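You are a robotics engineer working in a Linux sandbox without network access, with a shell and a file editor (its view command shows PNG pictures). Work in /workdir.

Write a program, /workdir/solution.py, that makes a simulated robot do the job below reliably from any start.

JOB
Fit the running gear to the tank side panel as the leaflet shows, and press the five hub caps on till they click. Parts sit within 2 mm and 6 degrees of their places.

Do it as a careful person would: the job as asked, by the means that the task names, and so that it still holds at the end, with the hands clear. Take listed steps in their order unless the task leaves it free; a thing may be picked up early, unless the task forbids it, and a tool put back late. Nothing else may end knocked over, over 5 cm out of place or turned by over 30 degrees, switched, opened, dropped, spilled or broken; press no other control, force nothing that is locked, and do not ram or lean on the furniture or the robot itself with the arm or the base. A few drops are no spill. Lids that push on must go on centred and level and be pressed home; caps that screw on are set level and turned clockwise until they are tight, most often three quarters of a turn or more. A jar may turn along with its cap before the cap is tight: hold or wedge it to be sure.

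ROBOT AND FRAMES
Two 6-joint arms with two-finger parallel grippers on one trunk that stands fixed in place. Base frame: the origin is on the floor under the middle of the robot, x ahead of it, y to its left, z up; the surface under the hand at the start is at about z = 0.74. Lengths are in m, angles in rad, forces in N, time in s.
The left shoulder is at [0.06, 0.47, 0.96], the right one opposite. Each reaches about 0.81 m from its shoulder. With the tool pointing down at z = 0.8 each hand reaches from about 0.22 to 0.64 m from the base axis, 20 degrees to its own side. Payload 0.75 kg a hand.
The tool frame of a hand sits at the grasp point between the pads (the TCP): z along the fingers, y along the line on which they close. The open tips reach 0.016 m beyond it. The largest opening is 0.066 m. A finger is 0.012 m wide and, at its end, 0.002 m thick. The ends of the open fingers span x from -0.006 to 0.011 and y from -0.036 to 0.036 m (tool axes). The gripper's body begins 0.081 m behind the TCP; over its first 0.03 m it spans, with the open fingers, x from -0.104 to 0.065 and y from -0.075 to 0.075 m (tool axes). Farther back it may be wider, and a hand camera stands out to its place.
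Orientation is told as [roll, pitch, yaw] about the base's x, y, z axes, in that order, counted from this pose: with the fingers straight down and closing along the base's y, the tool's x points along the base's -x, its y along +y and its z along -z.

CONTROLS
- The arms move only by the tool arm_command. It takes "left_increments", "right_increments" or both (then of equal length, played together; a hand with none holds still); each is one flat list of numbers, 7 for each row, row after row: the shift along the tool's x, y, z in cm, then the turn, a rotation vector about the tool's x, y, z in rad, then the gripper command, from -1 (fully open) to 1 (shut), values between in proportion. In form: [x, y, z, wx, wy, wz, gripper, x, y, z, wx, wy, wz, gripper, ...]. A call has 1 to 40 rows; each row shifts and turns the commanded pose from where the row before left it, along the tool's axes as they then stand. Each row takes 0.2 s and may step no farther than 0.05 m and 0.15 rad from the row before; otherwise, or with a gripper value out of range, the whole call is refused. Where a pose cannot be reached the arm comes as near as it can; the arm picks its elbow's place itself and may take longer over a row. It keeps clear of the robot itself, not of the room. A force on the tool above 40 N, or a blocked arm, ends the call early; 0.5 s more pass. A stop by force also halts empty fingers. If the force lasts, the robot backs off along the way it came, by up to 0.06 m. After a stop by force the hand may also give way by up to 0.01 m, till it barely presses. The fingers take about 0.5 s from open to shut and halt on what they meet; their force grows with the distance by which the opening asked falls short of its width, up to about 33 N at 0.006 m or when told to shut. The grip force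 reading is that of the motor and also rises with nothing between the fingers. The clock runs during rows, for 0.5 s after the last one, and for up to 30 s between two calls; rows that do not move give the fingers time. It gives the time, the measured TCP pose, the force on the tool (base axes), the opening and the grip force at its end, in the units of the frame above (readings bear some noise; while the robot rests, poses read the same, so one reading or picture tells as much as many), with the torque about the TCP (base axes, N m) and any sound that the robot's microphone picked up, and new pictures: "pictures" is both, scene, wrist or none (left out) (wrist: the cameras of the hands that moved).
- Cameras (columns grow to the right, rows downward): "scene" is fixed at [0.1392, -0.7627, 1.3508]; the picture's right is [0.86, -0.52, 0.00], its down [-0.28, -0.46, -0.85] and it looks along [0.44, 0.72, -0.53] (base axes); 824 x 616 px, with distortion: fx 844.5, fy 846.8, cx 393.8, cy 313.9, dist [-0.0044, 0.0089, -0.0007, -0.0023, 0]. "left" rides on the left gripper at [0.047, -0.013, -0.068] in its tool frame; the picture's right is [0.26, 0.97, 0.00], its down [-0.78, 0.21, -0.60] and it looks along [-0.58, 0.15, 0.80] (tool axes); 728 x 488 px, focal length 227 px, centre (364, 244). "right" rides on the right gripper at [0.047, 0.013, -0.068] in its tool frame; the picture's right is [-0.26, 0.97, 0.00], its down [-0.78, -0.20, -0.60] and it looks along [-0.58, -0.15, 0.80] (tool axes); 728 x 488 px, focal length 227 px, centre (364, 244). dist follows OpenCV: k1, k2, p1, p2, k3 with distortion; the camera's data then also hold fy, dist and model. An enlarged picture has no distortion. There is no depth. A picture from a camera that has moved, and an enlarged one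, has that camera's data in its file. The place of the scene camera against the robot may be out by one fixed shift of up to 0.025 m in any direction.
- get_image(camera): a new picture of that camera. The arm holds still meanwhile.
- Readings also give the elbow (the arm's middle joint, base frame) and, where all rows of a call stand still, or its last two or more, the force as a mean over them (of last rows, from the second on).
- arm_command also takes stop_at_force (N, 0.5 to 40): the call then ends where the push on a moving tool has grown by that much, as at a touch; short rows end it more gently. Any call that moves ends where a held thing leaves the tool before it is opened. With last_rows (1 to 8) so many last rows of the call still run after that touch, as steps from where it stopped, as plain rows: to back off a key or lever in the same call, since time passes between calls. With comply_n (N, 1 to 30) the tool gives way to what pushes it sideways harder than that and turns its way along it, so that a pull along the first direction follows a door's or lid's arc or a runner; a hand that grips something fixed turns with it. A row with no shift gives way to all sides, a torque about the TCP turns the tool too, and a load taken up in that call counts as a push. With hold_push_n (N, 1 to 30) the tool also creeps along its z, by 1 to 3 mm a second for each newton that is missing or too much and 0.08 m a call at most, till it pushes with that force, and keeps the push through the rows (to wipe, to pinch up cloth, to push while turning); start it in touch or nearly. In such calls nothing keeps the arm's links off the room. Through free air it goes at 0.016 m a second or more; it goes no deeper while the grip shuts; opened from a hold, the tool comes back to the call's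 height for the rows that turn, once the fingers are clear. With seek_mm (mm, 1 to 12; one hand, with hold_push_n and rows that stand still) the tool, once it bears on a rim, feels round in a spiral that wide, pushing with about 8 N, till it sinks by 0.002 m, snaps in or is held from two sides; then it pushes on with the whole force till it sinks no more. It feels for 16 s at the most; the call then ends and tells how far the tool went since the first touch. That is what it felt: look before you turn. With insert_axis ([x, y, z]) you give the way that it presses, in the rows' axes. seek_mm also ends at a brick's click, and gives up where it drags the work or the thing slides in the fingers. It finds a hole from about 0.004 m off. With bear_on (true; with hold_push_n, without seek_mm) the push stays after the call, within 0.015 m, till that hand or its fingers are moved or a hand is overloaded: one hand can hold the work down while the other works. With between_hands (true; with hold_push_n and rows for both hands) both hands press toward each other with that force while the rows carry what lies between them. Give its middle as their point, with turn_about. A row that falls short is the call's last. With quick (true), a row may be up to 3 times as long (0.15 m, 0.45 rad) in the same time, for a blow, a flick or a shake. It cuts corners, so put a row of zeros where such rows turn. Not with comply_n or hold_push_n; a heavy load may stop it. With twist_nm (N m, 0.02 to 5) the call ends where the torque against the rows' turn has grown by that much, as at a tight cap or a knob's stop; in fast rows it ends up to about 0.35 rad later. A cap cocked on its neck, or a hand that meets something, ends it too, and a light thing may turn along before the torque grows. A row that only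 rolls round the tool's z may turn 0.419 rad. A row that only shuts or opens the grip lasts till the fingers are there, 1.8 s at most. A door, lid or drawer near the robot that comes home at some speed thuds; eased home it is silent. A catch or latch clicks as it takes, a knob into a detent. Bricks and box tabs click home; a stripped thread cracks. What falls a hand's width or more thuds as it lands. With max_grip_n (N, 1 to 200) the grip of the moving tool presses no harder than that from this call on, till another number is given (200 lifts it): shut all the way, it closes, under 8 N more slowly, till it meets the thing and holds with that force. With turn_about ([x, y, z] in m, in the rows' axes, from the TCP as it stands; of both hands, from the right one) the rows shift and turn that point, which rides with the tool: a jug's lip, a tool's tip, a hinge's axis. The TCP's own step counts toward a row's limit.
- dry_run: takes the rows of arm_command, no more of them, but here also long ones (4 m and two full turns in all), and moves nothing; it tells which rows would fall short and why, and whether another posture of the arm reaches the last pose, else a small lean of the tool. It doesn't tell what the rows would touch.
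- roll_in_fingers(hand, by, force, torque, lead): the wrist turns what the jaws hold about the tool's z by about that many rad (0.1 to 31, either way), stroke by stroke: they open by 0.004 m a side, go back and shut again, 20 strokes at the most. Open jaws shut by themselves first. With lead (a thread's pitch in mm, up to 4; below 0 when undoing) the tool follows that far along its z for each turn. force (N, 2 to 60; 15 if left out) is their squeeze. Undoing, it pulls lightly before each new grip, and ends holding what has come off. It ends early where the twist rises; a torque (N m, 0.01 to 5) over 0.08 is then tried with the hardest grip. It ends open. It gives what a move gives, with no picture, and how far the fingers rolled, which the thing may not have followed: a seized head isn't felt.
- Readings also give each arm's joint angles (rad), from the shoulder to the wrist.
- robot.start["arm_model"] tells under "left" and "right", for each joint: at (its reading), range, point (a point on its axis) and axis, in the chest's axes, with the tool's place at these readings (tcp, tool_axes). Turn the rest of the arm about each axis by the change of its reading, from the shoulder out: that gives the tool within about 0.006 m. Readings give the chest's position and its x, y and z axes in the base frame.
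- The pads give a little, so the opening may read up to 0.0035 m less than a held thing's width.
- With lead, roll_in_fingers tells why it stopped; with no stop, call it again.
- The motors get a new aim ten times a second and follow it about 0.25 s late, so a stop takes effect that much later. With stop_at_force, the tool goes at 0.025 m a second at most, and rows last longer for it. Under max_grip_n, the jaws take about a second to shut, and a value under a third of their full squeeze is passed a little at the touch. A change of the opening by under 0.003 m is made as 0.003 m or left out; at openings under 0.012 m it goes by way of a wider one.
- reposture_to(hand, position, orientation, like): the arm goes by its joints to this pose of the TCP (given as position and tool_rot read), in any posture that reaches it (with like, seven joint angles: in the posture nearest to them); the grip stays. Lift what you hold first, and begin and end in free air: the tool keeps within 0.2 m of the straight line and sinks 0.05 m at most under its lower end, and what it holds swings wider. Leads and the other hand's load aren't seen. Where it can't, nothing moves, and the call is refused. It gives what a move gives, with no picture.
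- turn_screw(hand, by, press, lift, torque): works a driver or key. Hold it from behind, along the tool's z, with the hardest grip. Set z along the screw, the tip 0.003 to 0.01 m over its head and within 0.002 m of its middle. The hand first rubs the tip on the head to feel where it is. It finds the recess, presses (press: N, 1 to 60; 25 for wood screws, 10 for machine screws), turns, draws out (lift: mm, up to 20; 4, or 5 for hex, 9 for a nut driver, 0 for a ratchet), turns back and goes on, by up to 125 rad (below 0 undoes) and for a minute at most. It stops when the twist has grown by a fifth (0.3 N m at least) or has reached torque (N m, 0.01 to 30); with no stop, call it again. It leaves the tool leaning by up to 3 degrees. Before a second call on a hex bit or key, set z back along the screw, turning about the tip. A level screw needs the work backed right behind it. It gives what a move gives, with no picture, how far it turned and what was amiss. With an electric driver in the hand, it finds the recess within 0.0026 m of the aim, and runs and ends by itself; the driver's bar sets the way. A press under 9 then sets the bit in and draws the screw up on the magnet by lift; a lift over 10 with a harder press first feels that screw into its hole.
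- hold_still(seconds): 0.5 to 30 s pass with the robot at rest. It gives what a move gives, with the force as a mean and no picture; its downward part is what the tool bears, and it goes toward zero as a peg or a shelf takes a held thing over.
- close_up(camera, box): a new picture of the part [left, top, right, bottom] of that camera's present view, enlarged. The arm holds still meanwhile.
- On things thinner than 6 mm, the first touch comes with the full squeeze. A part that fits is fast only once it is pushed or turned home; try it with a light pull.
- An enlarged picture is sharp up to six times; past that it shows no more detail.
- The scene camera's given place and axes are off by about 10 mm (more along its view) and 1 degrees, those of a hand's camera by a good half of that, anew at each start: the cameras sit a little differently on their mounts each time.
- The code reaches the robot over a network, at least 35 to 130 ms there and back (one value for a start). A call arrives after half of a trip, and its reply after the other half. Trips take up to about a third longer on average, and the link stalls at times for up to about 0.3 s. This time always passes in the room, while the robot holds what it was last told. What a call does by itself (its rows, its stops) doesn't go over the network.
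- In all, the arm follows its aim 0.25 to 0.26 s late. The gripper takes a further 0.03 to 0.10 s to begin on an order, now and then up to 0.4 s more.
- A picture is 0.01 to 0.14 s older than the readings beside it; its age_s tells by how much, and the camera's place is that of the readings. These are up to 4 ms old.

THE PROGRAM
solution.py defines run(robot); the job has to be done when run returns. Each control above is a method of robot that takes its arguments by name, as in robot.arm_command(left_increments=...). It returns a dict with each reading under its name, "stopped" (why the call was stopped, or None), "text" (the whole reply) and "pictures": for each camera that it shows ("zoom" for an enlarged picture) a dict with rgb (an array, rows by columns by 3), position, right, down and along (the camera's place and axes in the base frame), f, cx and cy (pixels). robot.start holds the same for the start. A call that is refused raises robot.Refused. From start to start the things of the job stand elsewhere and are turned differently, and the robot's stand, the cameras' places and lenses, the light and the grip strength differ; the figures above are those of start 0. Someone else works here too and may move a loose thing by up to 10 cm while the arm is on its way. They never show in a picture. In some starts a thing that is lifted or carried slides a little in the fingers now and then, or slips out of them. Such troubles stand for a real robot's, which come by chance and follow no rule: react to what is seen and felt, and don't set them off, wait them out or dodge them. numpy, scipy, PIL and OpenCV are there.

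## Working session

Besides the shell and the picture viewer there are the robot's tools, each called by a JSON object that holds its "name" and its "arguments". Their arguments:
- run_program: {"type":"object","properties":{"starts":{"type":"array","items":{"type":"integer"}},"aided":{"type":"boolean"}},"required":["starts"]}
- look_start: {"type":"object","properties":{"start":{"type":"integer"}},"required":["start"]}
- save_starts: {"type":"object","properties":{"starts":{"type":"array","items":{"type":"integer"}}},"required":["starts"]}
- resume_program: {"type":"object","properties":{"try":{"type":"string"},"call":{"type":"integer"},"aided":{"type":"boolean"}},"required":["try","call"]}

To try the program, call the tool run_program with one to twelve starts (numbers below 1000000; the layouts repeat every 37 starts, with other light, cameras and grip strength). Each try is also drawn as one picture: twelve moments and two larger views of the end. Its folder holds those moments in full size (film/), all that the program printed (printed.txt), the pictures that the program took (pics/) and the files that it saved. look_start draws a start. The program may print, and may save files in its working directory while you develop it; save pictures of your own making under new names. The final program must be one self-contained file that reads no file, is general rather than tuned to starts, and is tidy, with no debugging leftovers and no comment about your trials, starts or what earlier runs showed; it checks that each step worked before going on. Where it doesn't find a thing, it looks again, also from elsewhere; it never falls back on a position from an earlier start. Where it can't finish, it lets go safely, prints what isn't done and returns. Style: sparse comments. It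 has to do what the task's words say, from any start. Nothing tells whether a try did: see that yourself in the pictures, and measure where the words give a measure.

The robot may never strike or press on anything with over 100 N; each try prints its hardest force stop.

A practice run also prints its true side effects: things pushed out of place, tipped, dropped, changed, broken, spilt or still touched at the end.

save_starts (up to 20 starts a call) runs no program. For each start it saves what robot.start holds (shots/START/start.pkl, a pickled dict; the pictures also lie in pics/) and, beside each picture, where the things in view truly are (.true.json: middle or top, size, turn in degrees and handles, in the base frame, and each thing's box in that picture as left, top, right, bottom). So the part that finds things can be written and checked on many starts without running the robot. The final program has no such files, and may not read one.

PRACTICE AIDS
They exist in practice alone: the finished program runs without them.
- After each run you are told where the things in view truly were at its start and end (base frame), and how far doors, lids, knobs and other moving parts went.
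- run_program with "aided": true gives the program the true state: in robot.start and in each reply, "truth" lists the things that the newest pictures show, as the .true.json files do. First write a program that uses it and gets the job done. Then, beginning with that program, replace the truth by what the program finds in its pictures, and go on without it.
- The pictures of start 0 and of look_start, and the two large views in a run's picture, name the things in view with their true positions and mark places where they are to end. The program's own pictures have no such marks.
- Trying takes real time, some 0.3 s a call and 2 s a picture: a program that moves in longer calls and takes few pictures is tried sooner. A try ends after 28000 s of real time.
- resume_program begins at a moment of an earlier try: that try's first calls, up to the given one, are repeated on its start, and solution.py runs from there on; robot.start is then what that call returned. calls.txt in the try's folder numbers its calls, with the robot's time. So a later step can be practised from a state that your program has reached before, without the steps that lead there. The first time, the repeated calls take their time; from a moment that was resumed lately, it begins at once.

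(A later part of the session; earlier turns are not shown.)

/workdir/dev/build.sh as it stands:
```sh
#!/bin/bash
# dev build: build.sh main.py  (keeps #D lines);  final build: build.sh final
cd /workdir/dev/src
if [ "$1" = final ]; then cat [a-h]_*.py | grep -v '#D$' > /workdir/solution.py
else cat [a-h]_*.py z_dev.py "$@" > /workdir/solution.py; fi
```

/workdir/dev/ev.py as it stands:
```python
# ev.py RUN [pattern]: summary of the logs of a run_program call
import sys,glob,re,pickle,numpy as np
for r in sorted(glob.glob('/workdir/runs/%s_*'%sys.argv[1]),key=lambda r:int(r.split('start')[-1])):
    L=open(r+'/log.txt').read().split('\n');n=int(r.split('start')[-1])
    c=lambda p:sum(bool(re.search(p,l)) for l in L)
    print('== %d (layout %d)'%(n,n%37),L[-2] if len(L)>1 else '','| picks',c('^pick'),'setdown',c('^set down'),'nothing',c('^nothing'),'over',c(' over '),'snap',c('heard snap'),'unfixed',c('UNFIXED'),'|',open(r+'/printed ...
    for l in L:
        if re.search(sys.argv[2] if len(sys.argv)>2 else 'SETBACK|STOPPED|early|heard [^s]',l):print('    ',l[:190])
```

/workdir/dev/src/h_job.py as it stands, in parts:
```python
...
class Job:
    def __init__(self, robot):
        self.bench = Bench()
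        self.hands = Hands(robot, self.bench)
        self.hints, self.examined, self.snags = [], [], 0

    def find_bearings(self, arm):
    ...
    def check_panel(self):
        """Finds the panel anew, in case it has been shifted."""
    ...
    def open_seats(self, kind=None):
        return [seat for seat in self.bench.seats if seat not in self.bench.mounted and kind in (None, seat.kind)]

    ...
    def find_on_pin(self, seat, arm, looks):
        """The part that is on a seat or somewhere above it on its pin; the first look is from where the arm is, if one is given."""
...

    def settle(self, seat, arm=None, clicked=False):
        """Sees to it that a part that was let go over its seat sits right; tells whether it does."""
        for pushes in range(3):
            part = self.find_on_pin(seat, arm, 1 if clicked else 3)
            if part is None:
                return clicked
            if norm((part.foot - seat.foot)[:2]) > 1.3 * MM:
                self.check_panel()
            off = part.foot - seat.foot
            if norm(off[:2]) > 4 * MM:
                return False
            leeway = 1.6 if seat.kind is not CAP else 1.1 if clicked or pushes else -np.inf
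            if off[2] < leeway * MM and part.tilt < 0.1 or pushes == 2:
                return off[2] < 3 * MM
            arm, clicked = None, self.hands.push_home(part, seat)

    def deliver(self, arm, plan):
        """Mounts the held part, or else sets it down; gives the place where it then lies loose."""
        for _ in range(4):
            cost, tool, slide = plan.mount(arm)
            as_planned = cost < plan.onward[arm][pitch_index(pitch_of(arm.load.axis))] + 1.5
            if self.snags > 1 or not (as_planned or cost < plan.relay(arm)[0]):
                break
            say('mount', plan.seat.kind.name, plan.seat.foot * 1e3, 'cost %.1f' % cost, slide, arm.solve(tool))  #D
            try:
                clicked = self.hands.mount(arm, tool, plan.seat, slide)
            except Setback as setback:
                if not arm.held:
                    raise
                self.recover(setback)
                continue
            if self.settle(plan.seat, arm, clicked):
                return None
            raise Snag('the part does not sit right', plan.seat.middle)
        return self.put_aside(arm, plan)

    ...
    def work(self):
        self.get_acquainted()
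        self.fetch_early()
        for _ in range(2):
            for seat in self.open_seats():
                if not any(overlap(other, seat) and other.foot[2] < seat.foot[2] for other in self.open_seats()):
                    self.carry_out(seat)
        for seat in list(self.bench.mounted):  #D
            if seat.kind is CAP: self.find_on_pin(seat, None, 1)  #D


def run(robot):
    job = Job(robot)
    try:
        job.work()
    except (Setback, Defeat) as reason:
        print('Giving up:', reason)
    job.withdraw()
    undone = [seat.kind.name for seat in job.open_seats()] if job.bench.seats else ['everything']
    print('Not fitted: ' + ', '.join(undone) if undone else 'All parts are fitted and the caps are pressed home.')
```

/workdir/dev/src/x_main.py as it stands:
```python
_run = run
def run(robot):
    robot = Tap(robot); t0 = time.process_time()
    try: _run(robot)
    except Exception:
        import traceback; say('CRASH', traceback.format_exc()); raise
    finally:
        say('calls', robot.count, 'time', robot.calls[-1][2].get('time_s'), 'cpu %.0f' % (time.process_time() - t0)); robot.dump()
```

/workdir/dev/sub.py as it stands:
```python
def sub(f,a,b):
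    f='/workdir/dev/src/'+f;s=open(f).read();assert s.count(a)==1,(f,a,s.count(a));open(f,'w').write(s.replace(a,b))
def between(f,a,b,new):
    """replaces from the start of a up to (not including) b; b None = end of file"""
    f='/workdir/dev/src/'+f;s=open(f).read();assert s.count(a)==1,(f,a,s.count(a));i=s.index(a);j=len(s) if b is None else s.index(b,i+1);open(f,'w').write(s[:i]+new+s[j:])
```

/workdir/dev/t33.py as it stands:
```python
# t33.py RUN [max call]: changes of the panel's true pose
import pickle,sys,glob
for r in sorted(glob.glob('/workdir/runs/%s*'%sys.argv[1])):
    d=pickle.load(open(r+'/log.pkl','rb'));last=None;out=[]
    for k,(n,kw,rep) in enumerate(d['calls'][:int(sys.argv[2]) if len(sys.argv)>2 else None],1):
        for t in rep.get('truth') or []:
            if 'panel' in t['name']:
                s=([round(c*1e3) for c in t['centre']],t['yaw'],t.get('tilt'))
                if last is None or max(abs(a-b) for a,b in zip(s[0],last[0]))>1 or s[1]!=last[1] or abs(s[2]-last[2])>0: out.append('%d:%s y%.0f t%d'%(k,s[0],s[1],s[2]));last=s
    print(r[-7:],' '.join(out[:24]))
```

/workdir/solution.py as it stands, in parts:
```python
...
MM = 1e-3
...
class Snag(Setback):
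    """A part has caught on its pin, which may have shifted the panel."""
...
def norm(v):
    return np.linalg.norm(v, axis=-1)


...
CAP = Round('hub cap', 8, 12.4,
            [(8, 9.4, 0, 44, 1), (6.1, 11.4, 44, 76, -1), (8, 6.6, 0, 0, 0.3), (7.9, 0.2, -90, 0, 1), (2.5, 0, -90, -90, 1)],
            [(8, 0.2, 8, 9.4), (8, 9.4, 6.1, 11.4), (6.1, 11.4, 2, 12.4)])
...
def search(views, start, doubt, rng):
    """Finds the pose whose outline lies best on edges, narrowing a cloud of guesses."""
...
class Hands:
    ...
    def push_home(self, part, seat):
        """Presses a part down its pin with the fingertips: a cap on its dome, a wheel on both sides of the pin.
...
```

```bash
cd /workdir/dev; cat > /tmp/e2.py <<'E'
import sys; sys.path.insert(0,'/workdir/dev')
from sub import *
sub('h_job.py','''        self.hints, self.examined, self.snags = [], [], 0
''','''        self.hints, self.examined, self.amiss, self.snags = [], [], [], 0
''')
between('h_job.py','    def settle','    def deliver','''    def settle(self, seat, arm=None, clicked=False):
        """Sees to it that a part that was let go over its seat sits right; tells whether it is on its pin at all."""
        for pushes in range(4):
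            part = self.find_on_pin(seat, arm, 1 if clicked else 3)
            if part is None:
                return clicked
            if norm((part.foot - seat.foot)[:2]) > 1.4 * MM:
                self.check_panel()
            off = part.foot - seat.foot
            if norm(off[:2]) > 4 * MM:
                return clicked
            leeway = 1.6 if seat.kind is not CAP else 1.1 if clicked or pushes else -np.inf
            if off[2] < leeway * MM and part.tilt < 0.1:
                return True
            if pushes < 3:
                arm, clicked = None, self.hands.push_home(part, seat)
        self.amiss.append(seat)
        return True

''')
sub('h_job.py',"raise Snag('the part does not sit right', plan.seat.middle)","raise Snag('the part has come off its pin', plan.seat.middle)")
sub('h_job.py',"for other in self.open_seats()):\n                    self.carry_out","for other in self.open_seats() + self.amiss):\n                    self.carry_out")
sub('h_job.py',"for seat in job.open_seats()] if","for seat in job.open_seats() + job.amiss] if")
E
python3 /tmp/e2.py; ./build.sh x_main.py; cat ld.py; cat > lint.py <<'E'
# crude check for undefined globals / unused names in solution.py
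import ast,builtins,sys,re,collections
src=open('/workdir/solution.py').read();t=ast.parse(src)
import symtable
top=symtable.symtable(src,'s','exec');defined={s.get_name() for s in top.get_symbols() if s.is_assigned() or s.is_imported() or s.is_namespace()}
def walk(tb):
    for s in tb.get_symbols():
        if s.is_global() and s.is_referenced() and s.get_name() not in defined and not hasattr(builtins,s.get_name()): print('undefined',s.get_name(),tb.get_name())
        if tb.get_type()=='function' and s.is_local() and not s.is_referenced() and s.get_name() not in('_','self') and not any(s.get_name() in [x.get_name() for x in c.get_symbols()] for c in tb.get_children()): print('unused local',s.get_name(),tb.get_name())
    for c in tb.get_children(): walk(c)
walk(top)
words=collections.Counter(re.findall(r'\w+',src))
names=set(defined)|{n.name for n in ast.walk(t) if isinstance(n,ast.FunctionDef)}|{n.attr for n in ast.walk(t) if isinstance(n,ast.Attribute) and isinstance(n.value,ast.Name) and n.value.id=='self'}
print('once:',[n for n in names if words[n]==1])
attrs={n.attr for n in ast.walk(t) if isinstance(n,ast.Attribute) and isinstance(n.ctx,ast.Store)}|{n.name for n in ast.walk(t) if isinstance(n,ast.FunctionDef)}|{x.id for c in ast.walk(t) if isinstance(c,ast.ClassDef) for a in c.body if isinstance(a,ast.Assign) for x in ast.walk(a.targets[0]) if isinstance(x,ast.Name)}
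for n in ast.walk(t):
    if isinstance(n,ast.Attribute) and n.attr not in attrs and re.search(r'^(self|arm|job|bench|plan|part|seat|pin)(\.(bench|hands|chain))?$',ast.unparse(n.value)): print('attr?',ast.unparse(n),n.lineno)
print('lines',src.count('\n'),'longest',max(len(l) for l in src.split('\n') if not l.endswith('#D')))
E
python3 lint.py
```

```text
import os,sys,pickle,glob,json,numpy as np,cv2
os.chdir('/tmp');sys.path.insert(0,'/workdir/dev')
def module(extra=''):
    src=''.join(open(f).read() for f in sorted(glob.glob('/workdir/dev/src/[a-h]_*.py')))+open('/workdir/dev/src/z_dev.py').read()+extra
    open('/tmp/_mod.py','w').write(src);sys.path.insert(0,'/tmp')
    import importlib,_mod;return importlib.reload(_mod)
def rundir(n): return sorted(glob.glob('/workdir/runs/%s*'%n))[0]
def load(n): return pickle.load(open(rundir(n)+'/log.pkl','rb'))
from mont import mont
def views(S,n,lo=0,hi=1e9,d=None):
    """yields (tag, view, arm, kind, width, guess)"""
    d=d or load(n);r=rundir(n);tag=None;out=[]
    F=sorted([f for f in glob.glob(r+'/pics/*.png') if '/000_' not in f],key=lambda f:int(os.path.basename(f).split('_')[0]))
    F=dict(zip([i+1 for i,c in enumerate(d['calls']) if c[2]['pictures']],F))
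    for e in d['log']:
        if e[0]=='tag': tag=e[1:]
        if e[0] in('look','zoom'):
            k=e[-1];cam=e[1] if e[0]=='look' else 'zoom'
            pic=dict(d['calls'][k-1][2]['pictures'][cam])
            if not lo<=k<=hi: continue
            f=[F[k]]
            pic['rgb']=cv2.imread(f[0])[...,::-1].copy()
            white=None
            if e[0]=='zoom':
                j=max(x[-1] for x in d['log'] if x[0]=='look' and x[-1]<k);q=dict(pic);q['rgb']=cv2.imread(F[j])[...,::-1].copy();white=S.View(q,np.eye(4)).white
            v=S.View(pic,e[4] if e[0]=='look' else e[2],white);v.fixed=e[5] if e[0]=='look' else e[3]
            v.tag=tag;v.arm=e[1];v.kind=e[0];v.width=e[-2];v.guess=e[3] if e[0]=='look' else None;v.k=k
            out.append(v)
    return d,out
def draw(S,v,parts,im=None,gain=True):
    if im is None: im=np.clip(v.rgb[...,::-1].astype(float)**.75*4.3,0,255).astype(np.uint8).copy()
    for p in parts:
        uv,n,w=S.traced(v,p.kind,p.foot[None],p.axis[None])
        for q in uv[0][w[0]>0]: cv2.circle(im,tuple((q*16).astype(int)),18,(255,0,255),-1,cv2.LINE_AA,4)
    return im
RUNS=['011_start37','011_start42']+['012_start%d'%s for s in (38,49,51,61,68,69)]
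unused local .0 genexpr
unused local .0 genexpr
unused local .0 genexpr
unused local line fit_grid
unused local z __init__
unused local low __init__
unused local high __init__
unused local weight __init__
unused local side __init__
unused local slope __init__
unused local .0 genexpr
undefined self top
unused local opening finger_points
unused local side finger_points
unused local thick finger_points
unused local .0 genexpr
unused local opening hand_points
unused local levels hand_points
unused local .0 genexpr
unused local .0 genexpr
unused local rng fit
unused local .0 genexpr
unused local .0 genexpr
unused local points evidence
unused local reach evidence
unused local .0 genexpr
unused local .0 genexpr
unused local .0 genexpr
unused local q sensitivity
unused local .0 genexpr
unused local .0 genexpr
unused local half mask_known
unused local skip from_things
unused local least from_things
unused local most from_things
unused local .0 genexpr
unused local line route
unused local opening poke
unused local skip poke
unused local arm mounting
unused local tools mounting
unused local crowding add_relays
unused local .0 genexpr
unused local distance survey
unused local kind open_seats
unused local kind stock
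unused local .0 genexpr
unused local last take_stock
unused local least take_stock
unused local akin take_stock
unused local .0 genexpr
unused local .0 genexpr
unused local .0 genexpr
once: ['__getattr__']
lines 1802 longest 142
```

```bash
cd /workdir/dev; sed -i "/unused local/d" lint.py
```

```text
(no output)
```

{"name": "run_program", "arguments": {"starts": [87,88,89,90,91,92,93,94,95,96,97,98], "aided": true}}

```text
start 87: the program ran to its end; ended at 816 s after 689 calls; force stops 0; side effects: none; picture: runs/021_start87/film.png
truly, at the start (base frame, m): rubber-tyred road wheel middle [0.561, -0.263, 0.759], turned -41.0 degrees; steel-rimmed road wheel middle [0.577, 0.271, 0.759], turned -113.0 degrees; steel-rimmed road wheel middle [0.452, -0.201, 0.759], turned -136.0 degrees; steel-rimmed road wheel middle [0.368, 0.272, 0.759], turned 95.0 degrees; rubber-tyred road wheel middle [0.412, 0.44, 0.759], turned 83.0 degrees; final drive cover middle [0.477, 0.319, 0.753], turned -91.0 degrees; drive wheel middle [0.425, 0.133, 0.758], turned 51.0 degrees; small idler wheel middle [0.452, -0.388, 0.75], turned -162.0 degrees; hub cap middle [0.298, -0.047, 0.754], turned -73.0 degrees; hub cap middle [0.384, 0.367, 0.754], turned -3.0 degrees; hub cap middle [0.319, 0.118, 0.754], turned -70.0 degrees; hub cap middle [0.342, -0.249, 0.754], turned 73.0 degrees; hub cap middle [0.457, 0.056, 0.754], turned -173.0 degrees; wheels project board middle [0.435, 0.05, 0.746], turned -90.0 degrees; tank side panel middle [0.507, 0.05, 0.766], turned -90.0 degrees
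truly, at the end (base frame, m): rubber-tyred road wheel middle [0.492, -0.062, 0.768], turned 10.0 degrees; steel-rimmed road wheel middle [0.491, 0.058, 0.768], turned -150.0 degrees; steel-rimmed road wheel middle [0.491, -0.006, 0.768], turned -145.0 degrees; steel-rimmed road wheel middle [0.491, 0.112, 0.768], turned 51.0 degrees; rubber-tyred road wheel middle [0.491, 0.166, 0.768], turned 11.0 degrees; final drive cover middle [0.515, 0.218, 0.757], turned -97.0 degrees; drive wheel middle [0.514, 0.218, 0.772], turned 63.0 degrees; small idler wheel middle [0.517, -0.118, 0.769], turned -134.0 degrees; hub cap middle [0.491, -0.006, 0.786], turned -59.0 degrees; hub cap middle [0.491, 0.166, 0.786], turned -17.0 degrees; hub cap middle [0.491, 0.112, 0.786], turned -53.0 degrees; hub cap middle [0.491, -0.062, 0.786], turned 74.0 degrees; hub cap middle [0.491, 0.058, 0.786], turned 145.0 degrees; duster middle [0.531, -0.612, 0.756], its own corners [[0.473, -0.676, 0.741], [0.433, -0.604, 0.743], [0.617, -0.594, 0.741], [0.597, -0.681, 0.741]], 27% lying open
All parts are fitted and the caps are pressed home.

start 88: the program ran to its end; ended at 971 s after 769 calls; force stops 0; side effects: none; picture: runs/021_start88/film.png
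truly, at the start (base frame, m): rubber-tyred road wheel middle [0.482, -0.401, 0.759], turned 96.0 degrees; steel-rimmed road wheel middle [0.34, 0.254, 0.759], turned -49.0 degrees; steel-rimmed road wheel middle [0.365, -0.316, 0.759], turned -79.0 degrees; steel-rimmed road wheel middle [0.455, 0.213, 0.759], turned -113.0 degrees; rubber-tyred road wheel middle [0.552, 0.328, 0.759], turned 28.0 degrees; final drive cover middle [0.588, 0.173, 0.752], turned 179.0 degrees; drive wheel middle [0.39, -0.018, 0.758], turned -176.0 degrees; small idler wheel middle [0.562, -0.384, 0.758], turned -156.0 degrees; hub cap middle [0.451, -0.045, 0.754], turned -33.0 degrees; hub cap middle [0.456, 0.013, 0.754], turned 32.0 degrees; hub cap middle [0.277, -0.162, 0.749], turned 59.0 degrees; hub cap middle [0.398, 0.061, 0.754], turned -83.0 degrees; hub cap middle [0.271, 0.151, 0.748], turned -78.0 degrees; wheels project board middle [0.435, -0.05, 0.746], turned -90.0 degrees; tank side panel middle [0.508, -0.05, 0.766], turned -90.0 degrees
truly, at the end (base frame, m): rubber-tyred road wheel middle [0.491, -0.162, 0.768], turned 160.0 degrees; steel-rimmed road wheel middle [0.491, 0.012, 0.768], turned -154.0 degrees; steel-rimmed road wheel middle [0.491, -0.105, 0.768], turned -23.0 degrees; steel-rimmed road wheel middle [0.491, -0.042, 0.768], turned 166.0 degrees; rubber-tyred road wheel middle [0.491, 0.066, 0.768], turned -32.0 degrees; final drive cover middle [0.515, 0.118, 0.757], turned 88.0 degrees; drive wheel middle [0.515, 0.119, 0.772], turned -160.0 degrees; small idler wheel middle [0.516, -0.218, 0.769], turned -137.0 degrees; hub cap middle [0.491, -0.106, 0.786], turned -6.0 degrees; hub cap middle [0.491, -0.042, 0.786], turned 64.0 degrees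; hub cap middle [0.491, -0.162, 0.786], turned 176.0 degrees; hub cap middle [0.491, 0.012, 0.786], turned -76.0 degrees; hub cap middle [0.491, 0.066, 0.786], turned 177.0 degrees
All parts are fitted and the caps are pressed home.

start 89: the program ran to its end; ended at 1011 s after 772 calls; force stops 0; side effects: none; picture: runs/021_start89/film.png
truly, at the start (base frame, m): rubber-tyred road wheel middle [0.567, -0.376, 0.759], turned 18.0 degrees; steel-rimmed road wheel middle [0.424, 0.183, 0.759], turned 16.0 degrees; steel-rimmed road wheel middle [0.372, -0.306, 0.759], turned 28.0 degrees; steel-rimmed road wheel middle [0.514, 0.337, 0.759], turned 104.0 degrees; rubber-tyred road wheel middle [0.379, -0.216, 0.759], turned 177.0 degrees; final drive cover middle [0.374, 0.272, 0.753], turned 66.0 degrees; drive wheel middle [0.579, -0.198, 0.758], turned -5.0 degrees; small idler wheel middle [0.565, -0.286, 0.758], turned -13.0 degrees; hub cap middle [0.432, -0.196, 0.754], turned 41.0 degrees; hub cap middle [0.299, -0.037, 0.754], turned -161.0 degrees; hub cap middle [0.377, -0.094, 0.754], turned 81.0 degrees; hub cap middle [0.421, -0.118, 0.754], turned -154.0 degrees; hub cap middle [0.615, -0.015, 0.746], turned -42.0 degrees; wheels project board middle [0.435, -0.05, 0.746], turned -90.0 degrees; tank side panel middle [0.507, -0.05, 0.766], turned -90.0 degrees
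truly, at the end (base frame, m): rubber-tyred road wheel middle [0.49, -0.162, 0.768], turned 67.0 degrees; steel-rimmed road wheel middle [0.491, -0.042, 0.768], turned 37.0 degrees; steel-rimmed road wheel middle [0.491, -0.106, 0.768], turned 72.0 degrees; steel-rimmed road wheel middle [0.491, 0.011, 0.768], turned 104.0 degrees; rubber-tyred road wheel middle [0.491, 0.066, 0.768], turned 87.0 degrees; final drive cover middle [0.515, 0.118, 0.757], turned 56.0 degrees; drive wheel middle [0.515, 0.118, 0.772], turned 45.0 degrees; small idler wheel middle [0.515, -0.218, 0.769], turned -9.0 degrees; hub cap middle [0.491, -0.162, 0.786], turned 39.0 degrees; hub cap middle [0.491, 0.012, 0.786], turned -149.0 degrees; hub cap middle [0.491, -0.042, 0.786], turned 78.0 degrees; hub cap middle [0.491, -0.106, 0.786], turned -158.0 degrees; hub cap middle [0.491, 0.066, 0.786], turned 145.0 degrees
All parts are fitted and the caps are pressed home.

start 90: the program ran to its end; ended at 800 s after 653 calls; force stops 0; side effects: none; picture: runs/021_start90/film.png
truly, at the start (base frame, m): rubber-tyred road wheel middle [0.559, -0.215, 0.759], turned -11.0 degrees; steel-rimmed road wheel middle [0.331, 0.209, 0.759], turned 7.0 degrees; steel-rimmed road wheel middle [0.388, -0.283, 0.759], turned -54.0 degrees; steel-rimmed road wheel middle [0.337, 0.325, 0.759], turned 21.0 degrees; rubber-tyred road wheel middle [0.455, 0.461, 0.757], turned 118.0 degrees; final drive cover middle [0.433, 0.334, 0.753], turned 102.0 degrees; drive wheel middle [0.321, -0.171, 0.758], turned 43.0 degrees; small idler wheel middle [0.438, -0.17, 0.758], turned -128.0 degrees; hub cap middle [0.269, 0.181, 0.748], turned 57.0 degrees; hub cap middle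 [0.565, -0.109, 0.754], turned 120.0 degrees; hub cap middle [0.428, -0.036, 0.754], turned -84.0 degrees; hub cap middle [0.353, -0.078, 0.754], turned 104.0 degrees; hub cap middle [0.297, 0.085, 0.754], turned -88.0 degrees; wheels project board middle [0.435, 0.05, 0.746], turned -90.0 degrees; tank side panel middle [0.507, 0.05, 0.766], turned -90.0 degrees; wheels leaflet middle [0.726, 0.163, 0.873], turned -83.0 degrees
truly, at the end (base frame, m): rubber-tyred road wheel middle [0.491, -0.062, 0.768], turned 29.0 degrees; steel-rimmed road wheel middle [0.491, 0.058, 0.768], turned -23.0 degrees; steel-rimmed road wheel middle [0.491, -0.006, 0.768], turned -87.0 degrees; steel-rimmed road wheel middle [0.491, 0.112, 0.768], turned -26.0 degrees; rubber-tyred road wheel middle [0.491, 0.166, 0.768], turned -13.0 degrees; final drive cover middle [0.515, 0.218, 0.757], turned 93.0 degrees; drive wheel middle [0.515, 0.218, 0.772], turned 137.0 degrees; small idler wheel middle [0.516, -0.118, 0.769], turned -126.0 degrees; hub cap middle [0.491, 0.166, 0.786], turned 10.0 degrees; hub cap middle [0.491, -0.062, 0.786], turned 123.0 degrees; hub cap middle [0.491, 0.058, 0.786], turned -77.0 degrees; hub cap middle [0.491, -0.006, 0.786], turned 120.0 degrees; hub cap middle [0.491, 0.112, 0.786], turned -65.0 degrees; duster middle [0.531, -0.612, 0.756], its own corners [[0.473, -0.676, 0.741], [0.433, -0.604, 0.743], [0.618, -0.593, 0.741], [0.597, -0.681, 0.741]], 27% lying open
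All parts are fitted and the caps are pressed home.

start 91: the program ran to its end; ended at 745 s after 640 calls; force stops 0; side effects: none; picture: runs/021_start91/film.png
truly, at the start (base frame, m): rubber-tyred road wheel middle [0.623, -0.264, 0.759], turned 70.0 degrees; steel-rimmed road wheel middle [0.319, 0.215, 0.756], turned 148.0 degrees; steel-rimmed road wheel middle [0.411, -0.295, 0.759], turned 89.0 degrees; steel-rimmed road wheel middle [0.44, 0.224, 0.759], turned -80.0 degrees; rubber-tyred road wheel middle [0.48, 0.009, 0.759], turned 2.0 degrees; final drive cover middle [0.513, 0.307, 0.753], turned -105.0 degrees; drive wheel middle [0.467, -0.109, 0.758], turned 75.0 degrees; small idler wheel middle [0.518, -0.393, 0.758], turned -138.0 degrees; hub cap middle [0.397, 0.318, 0.754], turned 90.0 degrees; hub cap middle [0.355, 0.134, 0.754], turned 77.0 degrees; hub cap middle [0.574, 0.267, 0.754], turned 13.0 degrees; hub cap middle [0.458, 0.274, 0.754], turned 0.0 degrees; hub cap middle [0.445, -0.052, 0.754], turned -101.0 degrees; wheels project board middle [0.485, 0.0, 0.746], turned -90.0 degrees; tank side panel middle [0.557, 0.0, 0.766], turned -90.0 degrees
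truly, at the end (base frame, m): rubber-tyred road wheel middle [0.542, -0.112, 0.768], turned 121.0 degrees; steel-rimmed road wheel middle [0.541, 0.008, 0.768], turned -98.0 degrees; steel-rimmed road wheel middle [0.541, -0.056, 0.768], turned -150.0 degrees; steel-rimmed road wheel middle [0.541, 0.062, 0.768], turned -179.0 degrees; rubber-tyred road wheel middle [0.541, 0.116, 0.768], turned -27.0 degrees; final drive cover middle [0.564, 0.168, 0.757], turned -114.0 degrees; drive wheel middle [0.564, 0.168, 0.772], turned 150.0 degrees; small idler wheel middle [0.566, -0.168, 0.769], turned -118.0 degrees; hub cap middle [0.541, 0.116, 0.786], turned 78.0 degrees; hub cap middle [0.541, -0.056, 0.786], turned 56.0 degrees; hub cap middle [0.541, 0.008, 0.786], turned -53.0 degrees; hub cap middle [0.541, 0.062, 0.786], turned -18.0 degrees; hub cap middle [0.541, -0.112, 0.786], turned -116.0 degrees
All parts are fitted and the caps are pressed home.

start 92: the program ran to its end; ended at 927 s after 751 calls; force stops 0; side effects: none; picture: runs/021_start92/film.png
truly, at the start (base frame, m): rubber-tyred road wheel middle [0.489, -0.37, 0.759], turned 21.0 degrees; steel-rimmed road wheel middle [0.34, 0.303, 0.759], turned 6.0 degrees; steel-rimmed road wheel middle [0.425, -0.48, 0.751], turned -48.0 degrees; steel-rimmed road wheel middle [0.347, 0.19, 0.759], turned -166.0 degrees; rubber-tyred road wheel middle [0.383, 0.042, 0.759], turned 28.0 degrees; final drive cover middle [0.515, 0.324, 0.753], turned 53.0 degrees; drive wheel middle [0.283, -0.122, 0.758], turned -58.0 degrees; small idler wheel middle [0.458, -0.295, 0.758], turned -115.0 degrees; hub cap middle [0.559, 0.098, 0.746], turned 100.0 degrees; hub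 cap middle [0.366, -0.107, 0.754], turned 6.0 degrees; hub cap middle [0.268, 0.043, 0.754], turned -74.0 degrees; hub cap middle [0.279, -0.345, 0.754], turned 60.0 degrees; hub cap middle [0.513, 0.057, 0.754], turned -54.0 degrees; wheels project board middle [0.385, -0.05, 0.746], turned -90.0 degrees; tank side panel middle [0.457, -0.05, 0.766], turned -90.0 degrees; wheels leaflet middle [0.688, -0.056, 0.873], turned -85.0 degrees
truly, at the end (base frame, m): rubber-tyred road wheel middle [0.441, -0.163, 0.768], turned 72.0 degrees; steel-rimmed road wheel middle [0.44, 0.012, 0.768], turned -126.0 degrees; steel-rimmed road wheel middle [0.44, -0.107, 0.768], turned -32.0 degrees; steel-rimmed road wheel middle [0.44, -0.042, 0.768], turned 104.0 degrees; rubber-tyred road wheel middle [0.441, 0.065, 0.768], turned 8.0 degrees; final drive cover middle [0.464, 0.117, 0.757], turned 34.0 degrees; drive wheel middle [0.464, 0.117, 0.772], turned -26.0 degrees; small idler wheel middle [0.465, -0.219, 0.769], turned -112.0 degrees; hub cap middle [0.441, 0.065, 0.786], turned 61.0 degrees; hub cap middle [0.441, -0.107, 0.786], turned 1.0 degrees; hub cap middle [0.441, -0.043, 0.786], turned -113.0 degrees; hub cap middle [0.441, -0.163, 0.786], turned 72.0 degrees; hub cap middle [0.441, 0.011, 0.786], turned -66.0 degrees
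All parts are fitted and the caps are pressed home.

start 93: the program ran to its end; ended at 890 s after 684 calls; force stops 0; side effects: none; picture: runs/021_start93/film.png
truly, at the start (base frame, m): rubber-tyred road wheel middle [0.675, -0.171, 0.759], turned 100.0 degrees; steel-rimmed road wheel middle [0.505, 0.436, 0.759], turned 170.0 degrees; steel-rimmed road wheel middle [0.543, -0.354, 0.758], turned 5.0 degrees; steel-rimmed road wheel middle [0.372, 0.215, 0.756], turned -80.0 degrees; rubber-tyred road wheel middle [0.526, 0.078, 0.759], turned 157.0 degrees; final drive cover middle [0.534, 0.214, 0.753], turned -72.0 degrees; drive wheel middle [0.375, -0.096, 0.755], turned 20.0 degrees; small idler wheel middle [0.579, -0.217, 0.758], turned -96.0 degrees; hub cap middle [0.666, -0.075, 0.754], turned -37.0 degrees; hub cap middle [0.432, -0.02, 0.754], turned 122.0 degrees; hub cap middle [0.529, -0.159, 0.754], turned -161.0 degrees; hub cap middle [0.563, 0.144, 0.754], turned 175.0 degrees; hub cap middle [0.371, 0.096, 0.746], turned -95.0 degrees; wheels project board middle [0.535, 0.05, 0.746], turned -90.0 degrees; tank side panel middle [0.607, 0.05, 0.766], turned -90.0 degrees
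truly, at the end (base frame, m): rubber-tyred road wheel middle [0.591, -0.062, 0.768], turned 90.0 degrees; steel-rimmed road wheel middle [0.591, 0.112, 0.768], turned -85.0 degrees; steel-rimmed road wheel middle [0.591, -0.006, 0.768], turned 136.0 degrees; steel-rimmed road wheel middle [0.591, 0.058, 0.768], turned 30.0 degrees; rubber-tyred road wheel middle [0.591, 0.166, 0.768], turned 117.0 degrees; final drive cover middle [0.615, 0.219, 0.757], turned -64.0 degrees; drive wheel middle [0.614, 0.218, 0.772], turned 28.0 degrees; small idler wheel middle [0.616, -0.118, 0.769], turned -95.0 degrees; hub cap middle [0.666, -0.075, 0.754], turned -37.0 degrees; hub cap middle [0.591, 0.058, 0.786], turned 136.0 degrees; hub cap middle [0.591, -0.062, 0.786], turned 162.0 degrees; hub cap middle [0.591, 0.166, 0.786], turned -161.0 degrees; hub cap middle [0.591, 0.112, 0.786], turned -128.0 degrees
Not fitted: hub cap

start 94: the program ran to its end; ended at 1051 s after 776 calls; force stops 0; side effects: none; picture: runs/021_start94/film.png
truly, at the start (base frame, m): rubber-tyred road wheel middle [0.598, -0.313, 0.756], turned 78.0 degrees; steel-rimmed road wheel middle [0.295, 0.056, 0.759], turned -174.0 degrees; steel-rimmed road wheel middle [0.504, -0.379, 0.759], turned -61.0 degrees; steel-rimmed road wheel middle [0.422, 0.087, 0.759], turned 25.0 degrees; rubber-tyred road wheel middle [0.569, 0.369, 0.759], turned -11.0 degrees; final drive cover middle [0.378, 0.317, 0.753], turned -76.0 degrees; drive wheel middle [0.315, -0.221, 0.758], turned 162.0 degrees; small idler wheel middle [0.397, -0.396, 0.758], turned -2.0 degrees; hub cap middle [0.394, 0.029, 0.754], turned -87.0 degrees; hub cap middle [0.599, 0.068, 0.746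], turned -119.0 degrees; hub cap middle [0.353, -0.288, 0.754], turned 81.0 degrees; hub cap middle [0.576, -0.096, 0.754], turned -151.0 degrees; hub cap middle [0.366, -0.056, 0.754], turned 40.0 degrees; wheels project board middle [0.435, 0.0, 0.746], turned -90.0 degrees; tank side panel middle [0.507, 0.0, 0.766], turned -90.0 degrees
truly, at the end (base frame, m): rubber-tyred road wheel middle [0.49, -0.112, 0.768], turned 143.0 degrees; steel-rimmed road wheel middle [0.49, 0.008, 0.768], turned -166.0 degrees; steel-rimmed road wheel middle [0.491, -0.056, 0.768], turned -3.0 degrees; steel-rimmed road wheel middle [0.491, 0.062, 0.768], turned -5.0 degrees; rubber-tyred road wheel middle [0.491, 0.116, 0.768], turned -73.0 degrees; final drive cover middle [0.515, 0.168, 0.757], turned -84.0 degrees; drive wheel middle [0.515, 0.168, 0.772], turned -149.0 degrees; small idler wheel middle [0.515, -0.168, 0.769], turned 19.0 degrees; hub cap middle [0.491, 0.062, 0.786], turned -77.0 degrees; hub cap middle [0.491, 0.116, 0.786], turned -105.0 degrees; hub cap middle [0.491, -0.112, 0.786], turned 88.0 degrees; hub cap middle [0.491, -0.056, 0.786], turned -139.0 degrees; hub cap middle [0.491, 0.008, 0.786], turned 58.0 degrees
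All parts are fitted and the caps are pressed home.

start 95: the program ran to its end; ended at 750 s after 634 calls; force stops 0; side effects: none; picture: runs/021_start95/film.png
truly, at the start (base frame, m): rubber-tyred road wheel middle [0.567, -0.317, 0.759], turned -82.0 degrees; steel-rimmed road wheel middle [0.535, 0.365, 0.756], turned 162.0 degrees; steel-rimmed road wheel middle [0.368, -0.336, 0.759], turned -5.0 degrees; steel-rimmed road wheel middle [0.346, 0.207, 0.759], turned 7.0 degrees; rubber-tyred road wheel middle [0.351, -0.175, 0.759], turned -16.0 degrees; final drive cover middle [0.435, 0.277, 0.753], turned 162.0 degrees; drive wheel middle [0.399, -0.098, 0.758], turned 122.0 degrees; small idler wheel middle [0.5, -0.458, 0.756], turned -102.0 degrees; hub cap middle [0.578, 0.198, 0.754], turned -172.0 degrees; hub cap middle [0.366, 0.284, 0.754], turned -33.0 degrees; hub cap middle [0.533, 0.182, 0.754], turned 53.0 degrees; hub cap middle [0.423, -0.01, 0.754], turned 107.0 degrees; hub cap middle [0.569, -0.158, 0.754], turned -150.0 degrees; wheels project board middle [0.435, -0.05, 0.746], turned -90.0 degrees; tank side panel middle [0.507, -0.05, 0.766], turned -90.0 degrees
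truly, at the end (base frame, m): rubber-tyred road wheel middle [0.491, -0.162, 0.768], turned -28.0 degrees; steel-rimmed road wheel middle [0.491, 0.012, 0.768], turned 11.0 degrees; steel-rimmed road wheel middle [0.49, -0.106, 0.768], turned 42.0 degrees; steel-rimmed road wheel middle [0.49, -0.042, 0.768], turned 58.0 degrees; rubber-tyred road wheel middle [0.491, 0.065, 0.768], turned -96.0 degrees; final drive cover middle [0.515, 0.117, 0.757], turned 154.0 degrees; drive wheel middle [0.515, 0.118, 0.772], turned 145.0 degrees; small idler wheel middle [0.515, -0.219, 0.769], turned -1.0 degrees; hub cap middle [0.491, 0.012, 0.786], turned 168.0 degrees; hub cap middle [0.491, 0.066, 0.786], turned -49.0 degrees; hub cap middle [0.491, -0.042, 0.786], turned 79.0 degrees; hub cap middle [0.491, -0.106, 0.786], turned 99.0 degrees; hub cap middle [0.491, -0.162, 0.786], turned -146.0 degrees
All parts are fitted and the caps are pressed home.

start 96: the program ran to its end; ended at 853 s after 700 calls; force stops 0; side effects: none; picture: runs/021_start96/film.png
truly, at the start (base frame, m): rubber-tyred road wheel middle [0.47, -0.31, 0.759], turned -121.0 degrees; steel-rimmed road wheel middle [0.624, 0.137, 0.759], turned 179.0 degrees; steel-rimmed road wheel middle [0.482, -0.412, 0.756], turned 85.0 degrees; steel-rimmed road wheel middle [0.616, 0.279, 0.759], turned -172.0 degrees; rubber-tyred road wheel middle [0.465, 0.369, 0.759], turned -66.0 degrees; final drive cover middle [0.619, 0.351, 0.753], turned 177.0 degrees; drive wheel middle [0.497, -0.1, 0.758], turned 90.0 degrees; small idler wheel middle [0.428, -0.24, 0.758], turned 150.0 degrees; hub cap middle [0.372, 0.024, 0.754], turned -128.0 degrees; hub cap middle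 [0.49, 0.033, 0.754], turned -14.0 degrees; hub cap middle [0.495, 0.101, 0.754], turned 130.0 degrees; hub cap middle [0.409, 0.042, 0.754], turned -112.0 degrees; hub cap middle [0.356, -0.194, 0.754], turned 123.0 degrees; wheels project board middle [0.485, 0.0, 0.746], turned -90.0 degrees; tank side panel middle [0.557, 0.0, 0.766], turned -90.0 degrees
truly, at the end (base frame, m): rubber-tyred road wheel middle [0.541, -0.113, 0.768], turned -73.0 degrees; steel-rimmed road wheel middle [0.541, 0.008, 0.768], turned 140.0 degrees; steel-rimmed road wheel middle [0.541, -0.057, 0.768], turned -116.0 degrees; steel-rimmed road wheel middle [0.541, 0.062, 0.768], turned 146.0 degrees; rubber-tyred road wheel middle [0.541, 0.116, 0.768], turned -128.0 degrees; final drive cover middle [0.565, 0.168, 0.757], turned 166.0 degrees; drive wheel middle [0.565, 0.168, 0.772], turned 39.0 degrees; small idler wheel middle [0.566, -0.168, 0.769], turned 161.0 degrees; hub cap middle [0.541, -0.056, 0.786], turned -150.0 degrees; hub cap middle [0.541, 0.008, 0.786], turned -7.0 degrees; hub cap middle [0.541, 0.116, 0.786], turned 105.0 degrees; hub cap middle [0.541, 0.062, 0.786], turned -107.0 degrees; hub cap middle [0.541, -0.112, 0.786], turned 109.0 degrees
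All parts are fitted and the caps are pressed home.

start 97: the program ran to its end; ended at 2030 s after 935 calls; force stops 0; side effects: none; picture: runs/021_start97/film.png
truly, at the start (base frame, m): rubber-tyred road wheel middle [0.522, -0.466, 0.756], turned -157.0 degrees; steel-rimmed road wheel middle [0.439, -0.018, 0.759], turned 176.0 degrees; steel-rimmed road wheel middle [0.421, -0.333, 0.759], turned 89.0 degrees; steel-rimmed road wheel middle [0.402, 0.068, 0.759], turned -144.0 degrees; rubber-tyred road wheel middle [0.505, 0.344, 0.759], turned 72.0 degrees; final drive cover middle [0.633, 0.051, 0.753], turned 98.0 degrees; drive wheel middle [0.467, -0.247, 0.758], turned 17.0 degrees; small idler wheel middle [0.481, -0.357, 0.758], turned -171.0 degrees; hub cap middle [0.645, -0.096, 0.746], turned 110.0 degrees; hub cap middle [0.387, 0.161, 0.754], turned 38.0 degrees; hub cap middle [0.323, 0.019, 0.746], turned -138.0 degrees; hub cap middle [0.508, 0.108, 0.754], turned 159.0 degrees; hub cap middle [0.363, -0.193, 0.754], turned -109.0 degrees; wheels project board middle [0.485, -0.05, 0.746], turned -90.0 degrees; tank side panel middle [0.557, -0.05, 0.766], turned -90.0 degrees
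truly, at the end (base frame, m): rubber-tyred road wheel middle [0.541, -0.162, 0.768], turned -36.0 degrees; steel-rimmed road wheel middle [0.541, -0.106, 0.768], turned -122.0 degrees; steel-rimmed road wheel middle [0.541, -0.042, 0.768], turned -37.0 degrees; steel-rimmed road wheel middle [0.541, 0.012, 0.768], turned -117.0 degrees; rubber-tyred road wheel middle [0.541, 0.066, 0.768], turned 79.0 degrees; final drive cover middle [0.565, 0.118, 0.757], turned 63.0 degrees; drive wheel middle [0.353, -0.062, 0.768], turned 80.0 degrees; small idler wheel middle [0.565, -0.218, 0.769], turned -159.0 degrees; hub cap middle [0.541, -0.106, 0.786], turned -160.0 degrees; hub cap middle [0.541, 0.066, 0.786], turned 45.0 degrees; hub cap middle [0.541, -0.042, 0.786], turned -101.0 degrees; hub cap middle [0.541, 0.012, 0.786], turned 155.0 degrees; hub cap middle [0.541, -0.162, 0.786], turned -120.0 degrees
Giving up: it has taken too long
Not fitted: drive wheel

start 98: the program ran to its end; ended at 1084 s after 762 calls; force stops 0; side effects: none; picture: runs/021_start98/film.png
truly, at the start (base frame, m): rubber-tyred road wheel middle [0.517, -0.472, 0.755], turned -177.0 degrees; steel-rimmed road wheel middle [0.518, -0.119, 0.759], turned 77.0 degrees; steel-rimmed road wheel middle [0.64, -0.449, 0.759], turned 123.0 degrees; steel-rimmed road wheel middle [0.639, 0.362, 0.756], turned -41.0 degrees; rubber-tyred road wheel middle [0.579, 0.179, 0.759], turned 178.0 degrees; final drive cover middle [0.544, 0.308, 0.753], turned 47.0 degrees; drive wheel middle [0.395, -0.214, 0.758], turned -117.0 degrees; small idler wheel middle [0.465, -0.329, 0.758], turned -90.0 degrees; hub cap middle [0.676, -0.089, 0.754], turned -180.0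 degrees; hub cap middle [0.54, 0.0, 0.754], turned 156.0 degrees; hub cap middle [0.649, 0.214, 0.754], turned 134.0 degrees; hub cap middle [0.401, -0.304, 0.754], turned -103.0 degrees; hub cap middle [0.411, 0.149, 0.754], turned -3.0 degrees; wheels project board middle [0.535, -0.05, 0.746], turned -90.0 degrees; tank side panel middle [0.607, -0.05, 0.766], turned -90.0 degrees
truly, at the end (base frame, m): rubber-tyred road wheel middle [0.591, -0.162, 0.768], turned -38.0 degrees; steel-rimmed road wheel middle [0.591, -0.043, 0.768], turned 58.0 degrees; steel-rimmed road wheel middle [0.591, -0.107, 0.768], turned -167.0 degrees; steel-rimmed road wheel middle [0.591, 0.011, 0.768], turned -150.0 degrees; rubber-tyred road wheel middle [0.591, 0.065, 0.768], turned -112.0 degrees; drive wheel middle [0.615, 0.117, 0.772], turned -83.0 degrees; small idler wheel middle [0.615, -0.218, 0.769], turned -135.0 degrees; hub cap middle [0.591, -0.042, 0.786], turned -172.0 degrees; hub cap middle [0.591, -0.106, 0.786], turned 171.0 degrees; hub cap middle [0.591, 0.066, 0.786], turned 115.0 degrees; hub cap middle [0.591, -0.162, 0.786], turned -102.0 degrees; hub cap middle [0.591, 0.012, 0.786], turned 87.0 degrees
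All parts are fitted and the caps are pressed home.
```

```bash
cd /workdir/dev; python3 ev.py 021 'SETBACK|STOPPED|early|heard [^s]|push home|panel moved|CRASH'; python3 t33.py 021 | cut -c1-300
```

```text
== 87 (layout 13) calls 689 time 816.2 cpu 133 | picks 13 setdown 0 nothing 1 over 72 snap 5 unfixed 0 | All parts are fitted and the caps are pressed home.
     SETBACK the part has slid in the fingers None
     SETBACK the part does not go on its pin None
== 88 (layout 14) calls 769 time 970.5 cpu 160 | picks 15 setdown 2 nothing 0 over 70 snap 5 unfixed 0 | All parts are fitted and the caps are pressed home.
     SETBACK the part has slid in the fingers None
== 89 (layout 15) calls 772 time 1011.4 cpu 222 | picks 16 setdown 3 nothing 0 over 60 snap 5 unfixed 0 | All parts are fitted and the caps are pressed home.
     early? hub cap [180.98  35.38  -2.84] 21.4 21.4
     panel moved [-0.2  -0.08  0.    0.    0.   -1.03]
     SETBACK the part does not go on its pin None
     panel moved [ 0.07 -0.43  0.    0.    0.    1.07]
== 90 (layout 16) calls 653 time 800.2 cpu 134 | picks 14 setdown 1 nothing 0 over 50 snap 5 unfixed 0 | All parts are fitted and the caps are pressed home.
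     push home hub cap [0.23 0.29 1.25] [-0.67  1.02  0.94 -0.05  1.05  0.05]
== 91 (layout 17) calls 640 time 744.8 cpu 116 | picks 13 setdown 0 nothing 0 over 62 snap 5 unfixed 0 | All parts are fitted and the caps are pressed home.
== 92 (layout 18) calls 751 time 926.3 cpu 176 | picks 15 setdown 2 nothing 0 over 65 snap 5 unfixed 0 | All parts are fitted and the caps are pressed home.
     early? hub cap [175.21 148.21  -1.86] 19.8 18.7
     SETBACK the part does not go on its pin None
     panel moved [-0.19 -0.18  0.    0.    0.   -0.12]
     push home hub cap [-0.01 -0.53  1.31] [0.82 1.04 0.9  0.07 1.03 0.01]
== 93 (layout 19) calls 684 time 889.8 cpu 156 | picks 13 setdown 0 nothing 1 over 68 snap 4 unfixed 1 | Not fitted: hub cap
     early? hub cap [ 131.81 -124.88    6.2 ] inf 17.3
     SETBACK something is in the way of the fingers [ 0.13 -0.13  0.01]
     SETBACK the part does not go on its pin None
     panel moved [-0.32  0.53  0.    0.    0.   -2.1 ]
== 94 (layout 20) calls 776 time 1050.8 cpu 165 | picks 14 setdown 1 nothing 2 over 70 snap 5 unfixed 0 | All parts are fitted and the caps are pressed home.
     panel moved [-1.09  1.61  0.    0.    0.   -0.51]
     push home hub cap [-0.15 -0.66  2.06] [-0.85  1.1   0.83  0.05  0.79  0.14]
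     push home hub cap [ 0.12 -0.78  1.14] [-0.85  1.1   0.83  0.05  0.79  0.14]
     panel moved [ 1.18 -1.04  0.    0.    0.   -0.53]
     SETBACK the part does not go on its pin None
== 95 (layout 21) calls 634 time 749.5 cpu 120 | picks 13 setdown 0 nothing 1 over 65 snap 5 unfixed 0 | All parts are fitted and the caps are pressed home.
== 96 (layout 22) calls 700 time 852.6 cpu 129 | picks 13 setdown 0 nothing 0 over 69 snap 5 unfixed 0 | All parts are fitted and the caps are pressed home.
     SETBACK the part does not go on its pin None
     push home hub cap [0.28 0.05 1.4 ] [-0.69  1.1   0.83 -0.04  0.81 -0.03]
     panel moved [ 0.58 -0.48  0.    0.    0.   -1.23]
== 97 (layout 23) calls 935 time 2029.7 cpu 732 | picks 15 setdown 1 nothing 1 over 62 snap 5 unfixed 0 | Giving up: it has taken too long
Not fitted: drive wheel
     early? hub cap [160.62 -45.96  -1.8 ] 12.2 15.6
     SETBACK the part is no longer there [-0.05  0.03  0.01]
     SETBACK something is in the way of the fingers [-0.08 -0.04  0.01]
== 98 (layout 24) calls 762 time 1083.7 cpu 166 | picks 16 setdown 2 nothing 0 over 61 snap 5 unfixed 1 | All parts are fitted and the caps are pressed home.
     early? hub cap [141.3  -39.26   6.2 ] inf 15.3
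     SETBACK the part does not go on its pin None
     panel moved [ 0.25 -0.19  0.    0.    0.   -1.51]
     SETBACK something is in the way of the fingers [0.01 0.05 0.01]
start87 1:[507, 50, 766] y-90 t0 498:[507, 50, 767] y-90 t1 499:[507, 50, 766] y-90 t0
start88 1:[508, -50, 766] y-90 t0 610:[506, -49, 768] y-90 t3 611:[507, -49, 767] y-90 t2 612:[506, -49, 768] y-90 t3 613:[507, -49, 766] y-90 t0 656:[507, -50, 767] y-90 t2 658:[507, -50, 767] y-90 t1 659:[507, -50, 766] y-90 t0 698:[507, -50, 767] y-90 t1 699:[507, -50, 766] y-90 t0
start89 1:[507, -50, 766] y-90 t0 626:[507, -50, 767] y-90 t1 629:[507, -50, 766] y-90 t0 749:[506, -50, 768] y-90 t3 750:[506, -50, 767] y-90 t2 751:[507, -50, 766] y-90 t0
start90 1:[507, 50, 766] y-90 t0 489:[507, 51, 767] y-90 t1 492:[507, 51, 766] y-90 t0 547:[506, 51, 767] y-90 t2 548:[506, 51, 768] y-90 t4 549:[506, 51, 769] y-90 t5 550:[507, 51, 766] y-90 t0
start91 1:[557, 0, 766] y-90 t0
start92 1:[457, -50, 766] y-90 t0 633:[457, -50, 767] y-90 t1 634:[457, -50, 767] y-90 t0
start93 1:[607, 50, 766] y-90 t0 537:[607, 50, 767] y-90 t1 538:[607, 50, 766] y-90 t0
start94 1:[507, 0, 766] y-90 t0 489:[507, 0, 767] y-90 t1 490:[507, 0, 767] y-90 t0 580:[507, 1, 767] y-90 t1 583:[506, 1, 768] y-90 t5 584:[505, 1, 769] y-90 t6 586:[507, 2, 768] y-90 t3 614:[506, 1, 769] y-90 t5 615:[507, 1, 768] y-90 t3 629:[506, 1, 768] y-90 t4 630:[508, 1, 767] y-90 t0
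start95 1:[507, -50, 766] y-90 t0 610:[507, -50, 767] y-90 t1 611:[507, -50, 767] y-90 t0
start96 1:[557, 0, 766] y-90 t0 340:[557, 0, 767] y-90 t1 343:[557, 0, 766] y-90 t0 530:[556, 0, 768] y-90 t3 531:[556, 0, 768] y-90 t4 532:[556, 1, 768] y-90 t3 533:[557, 0, 766] y-90 t0 674:[556, 0, 768] y-90 t3 675:[556, 0, 767] y-90 t2 677:[557, 0, 766] y-90 t0
start97 1:[557, -50, 766] y-90 t0 927:[557, -50, 767] y-90 t1 928:[557, -50, 767] y-90 t0
start98 1:[607, -50, 766] y-90 t0 440:[606, -50, 768] y-90 t3 442:[606, -50, 767] y-90 t2 443:[608, -50, 766] y-90 t0 518:[607, -50, 767] y-90 t1 521:[607, -50, 766] y-90 t0 622:[607, -50, 767] y-90 t1 625:[607, -50, 767] y-90 t0
```

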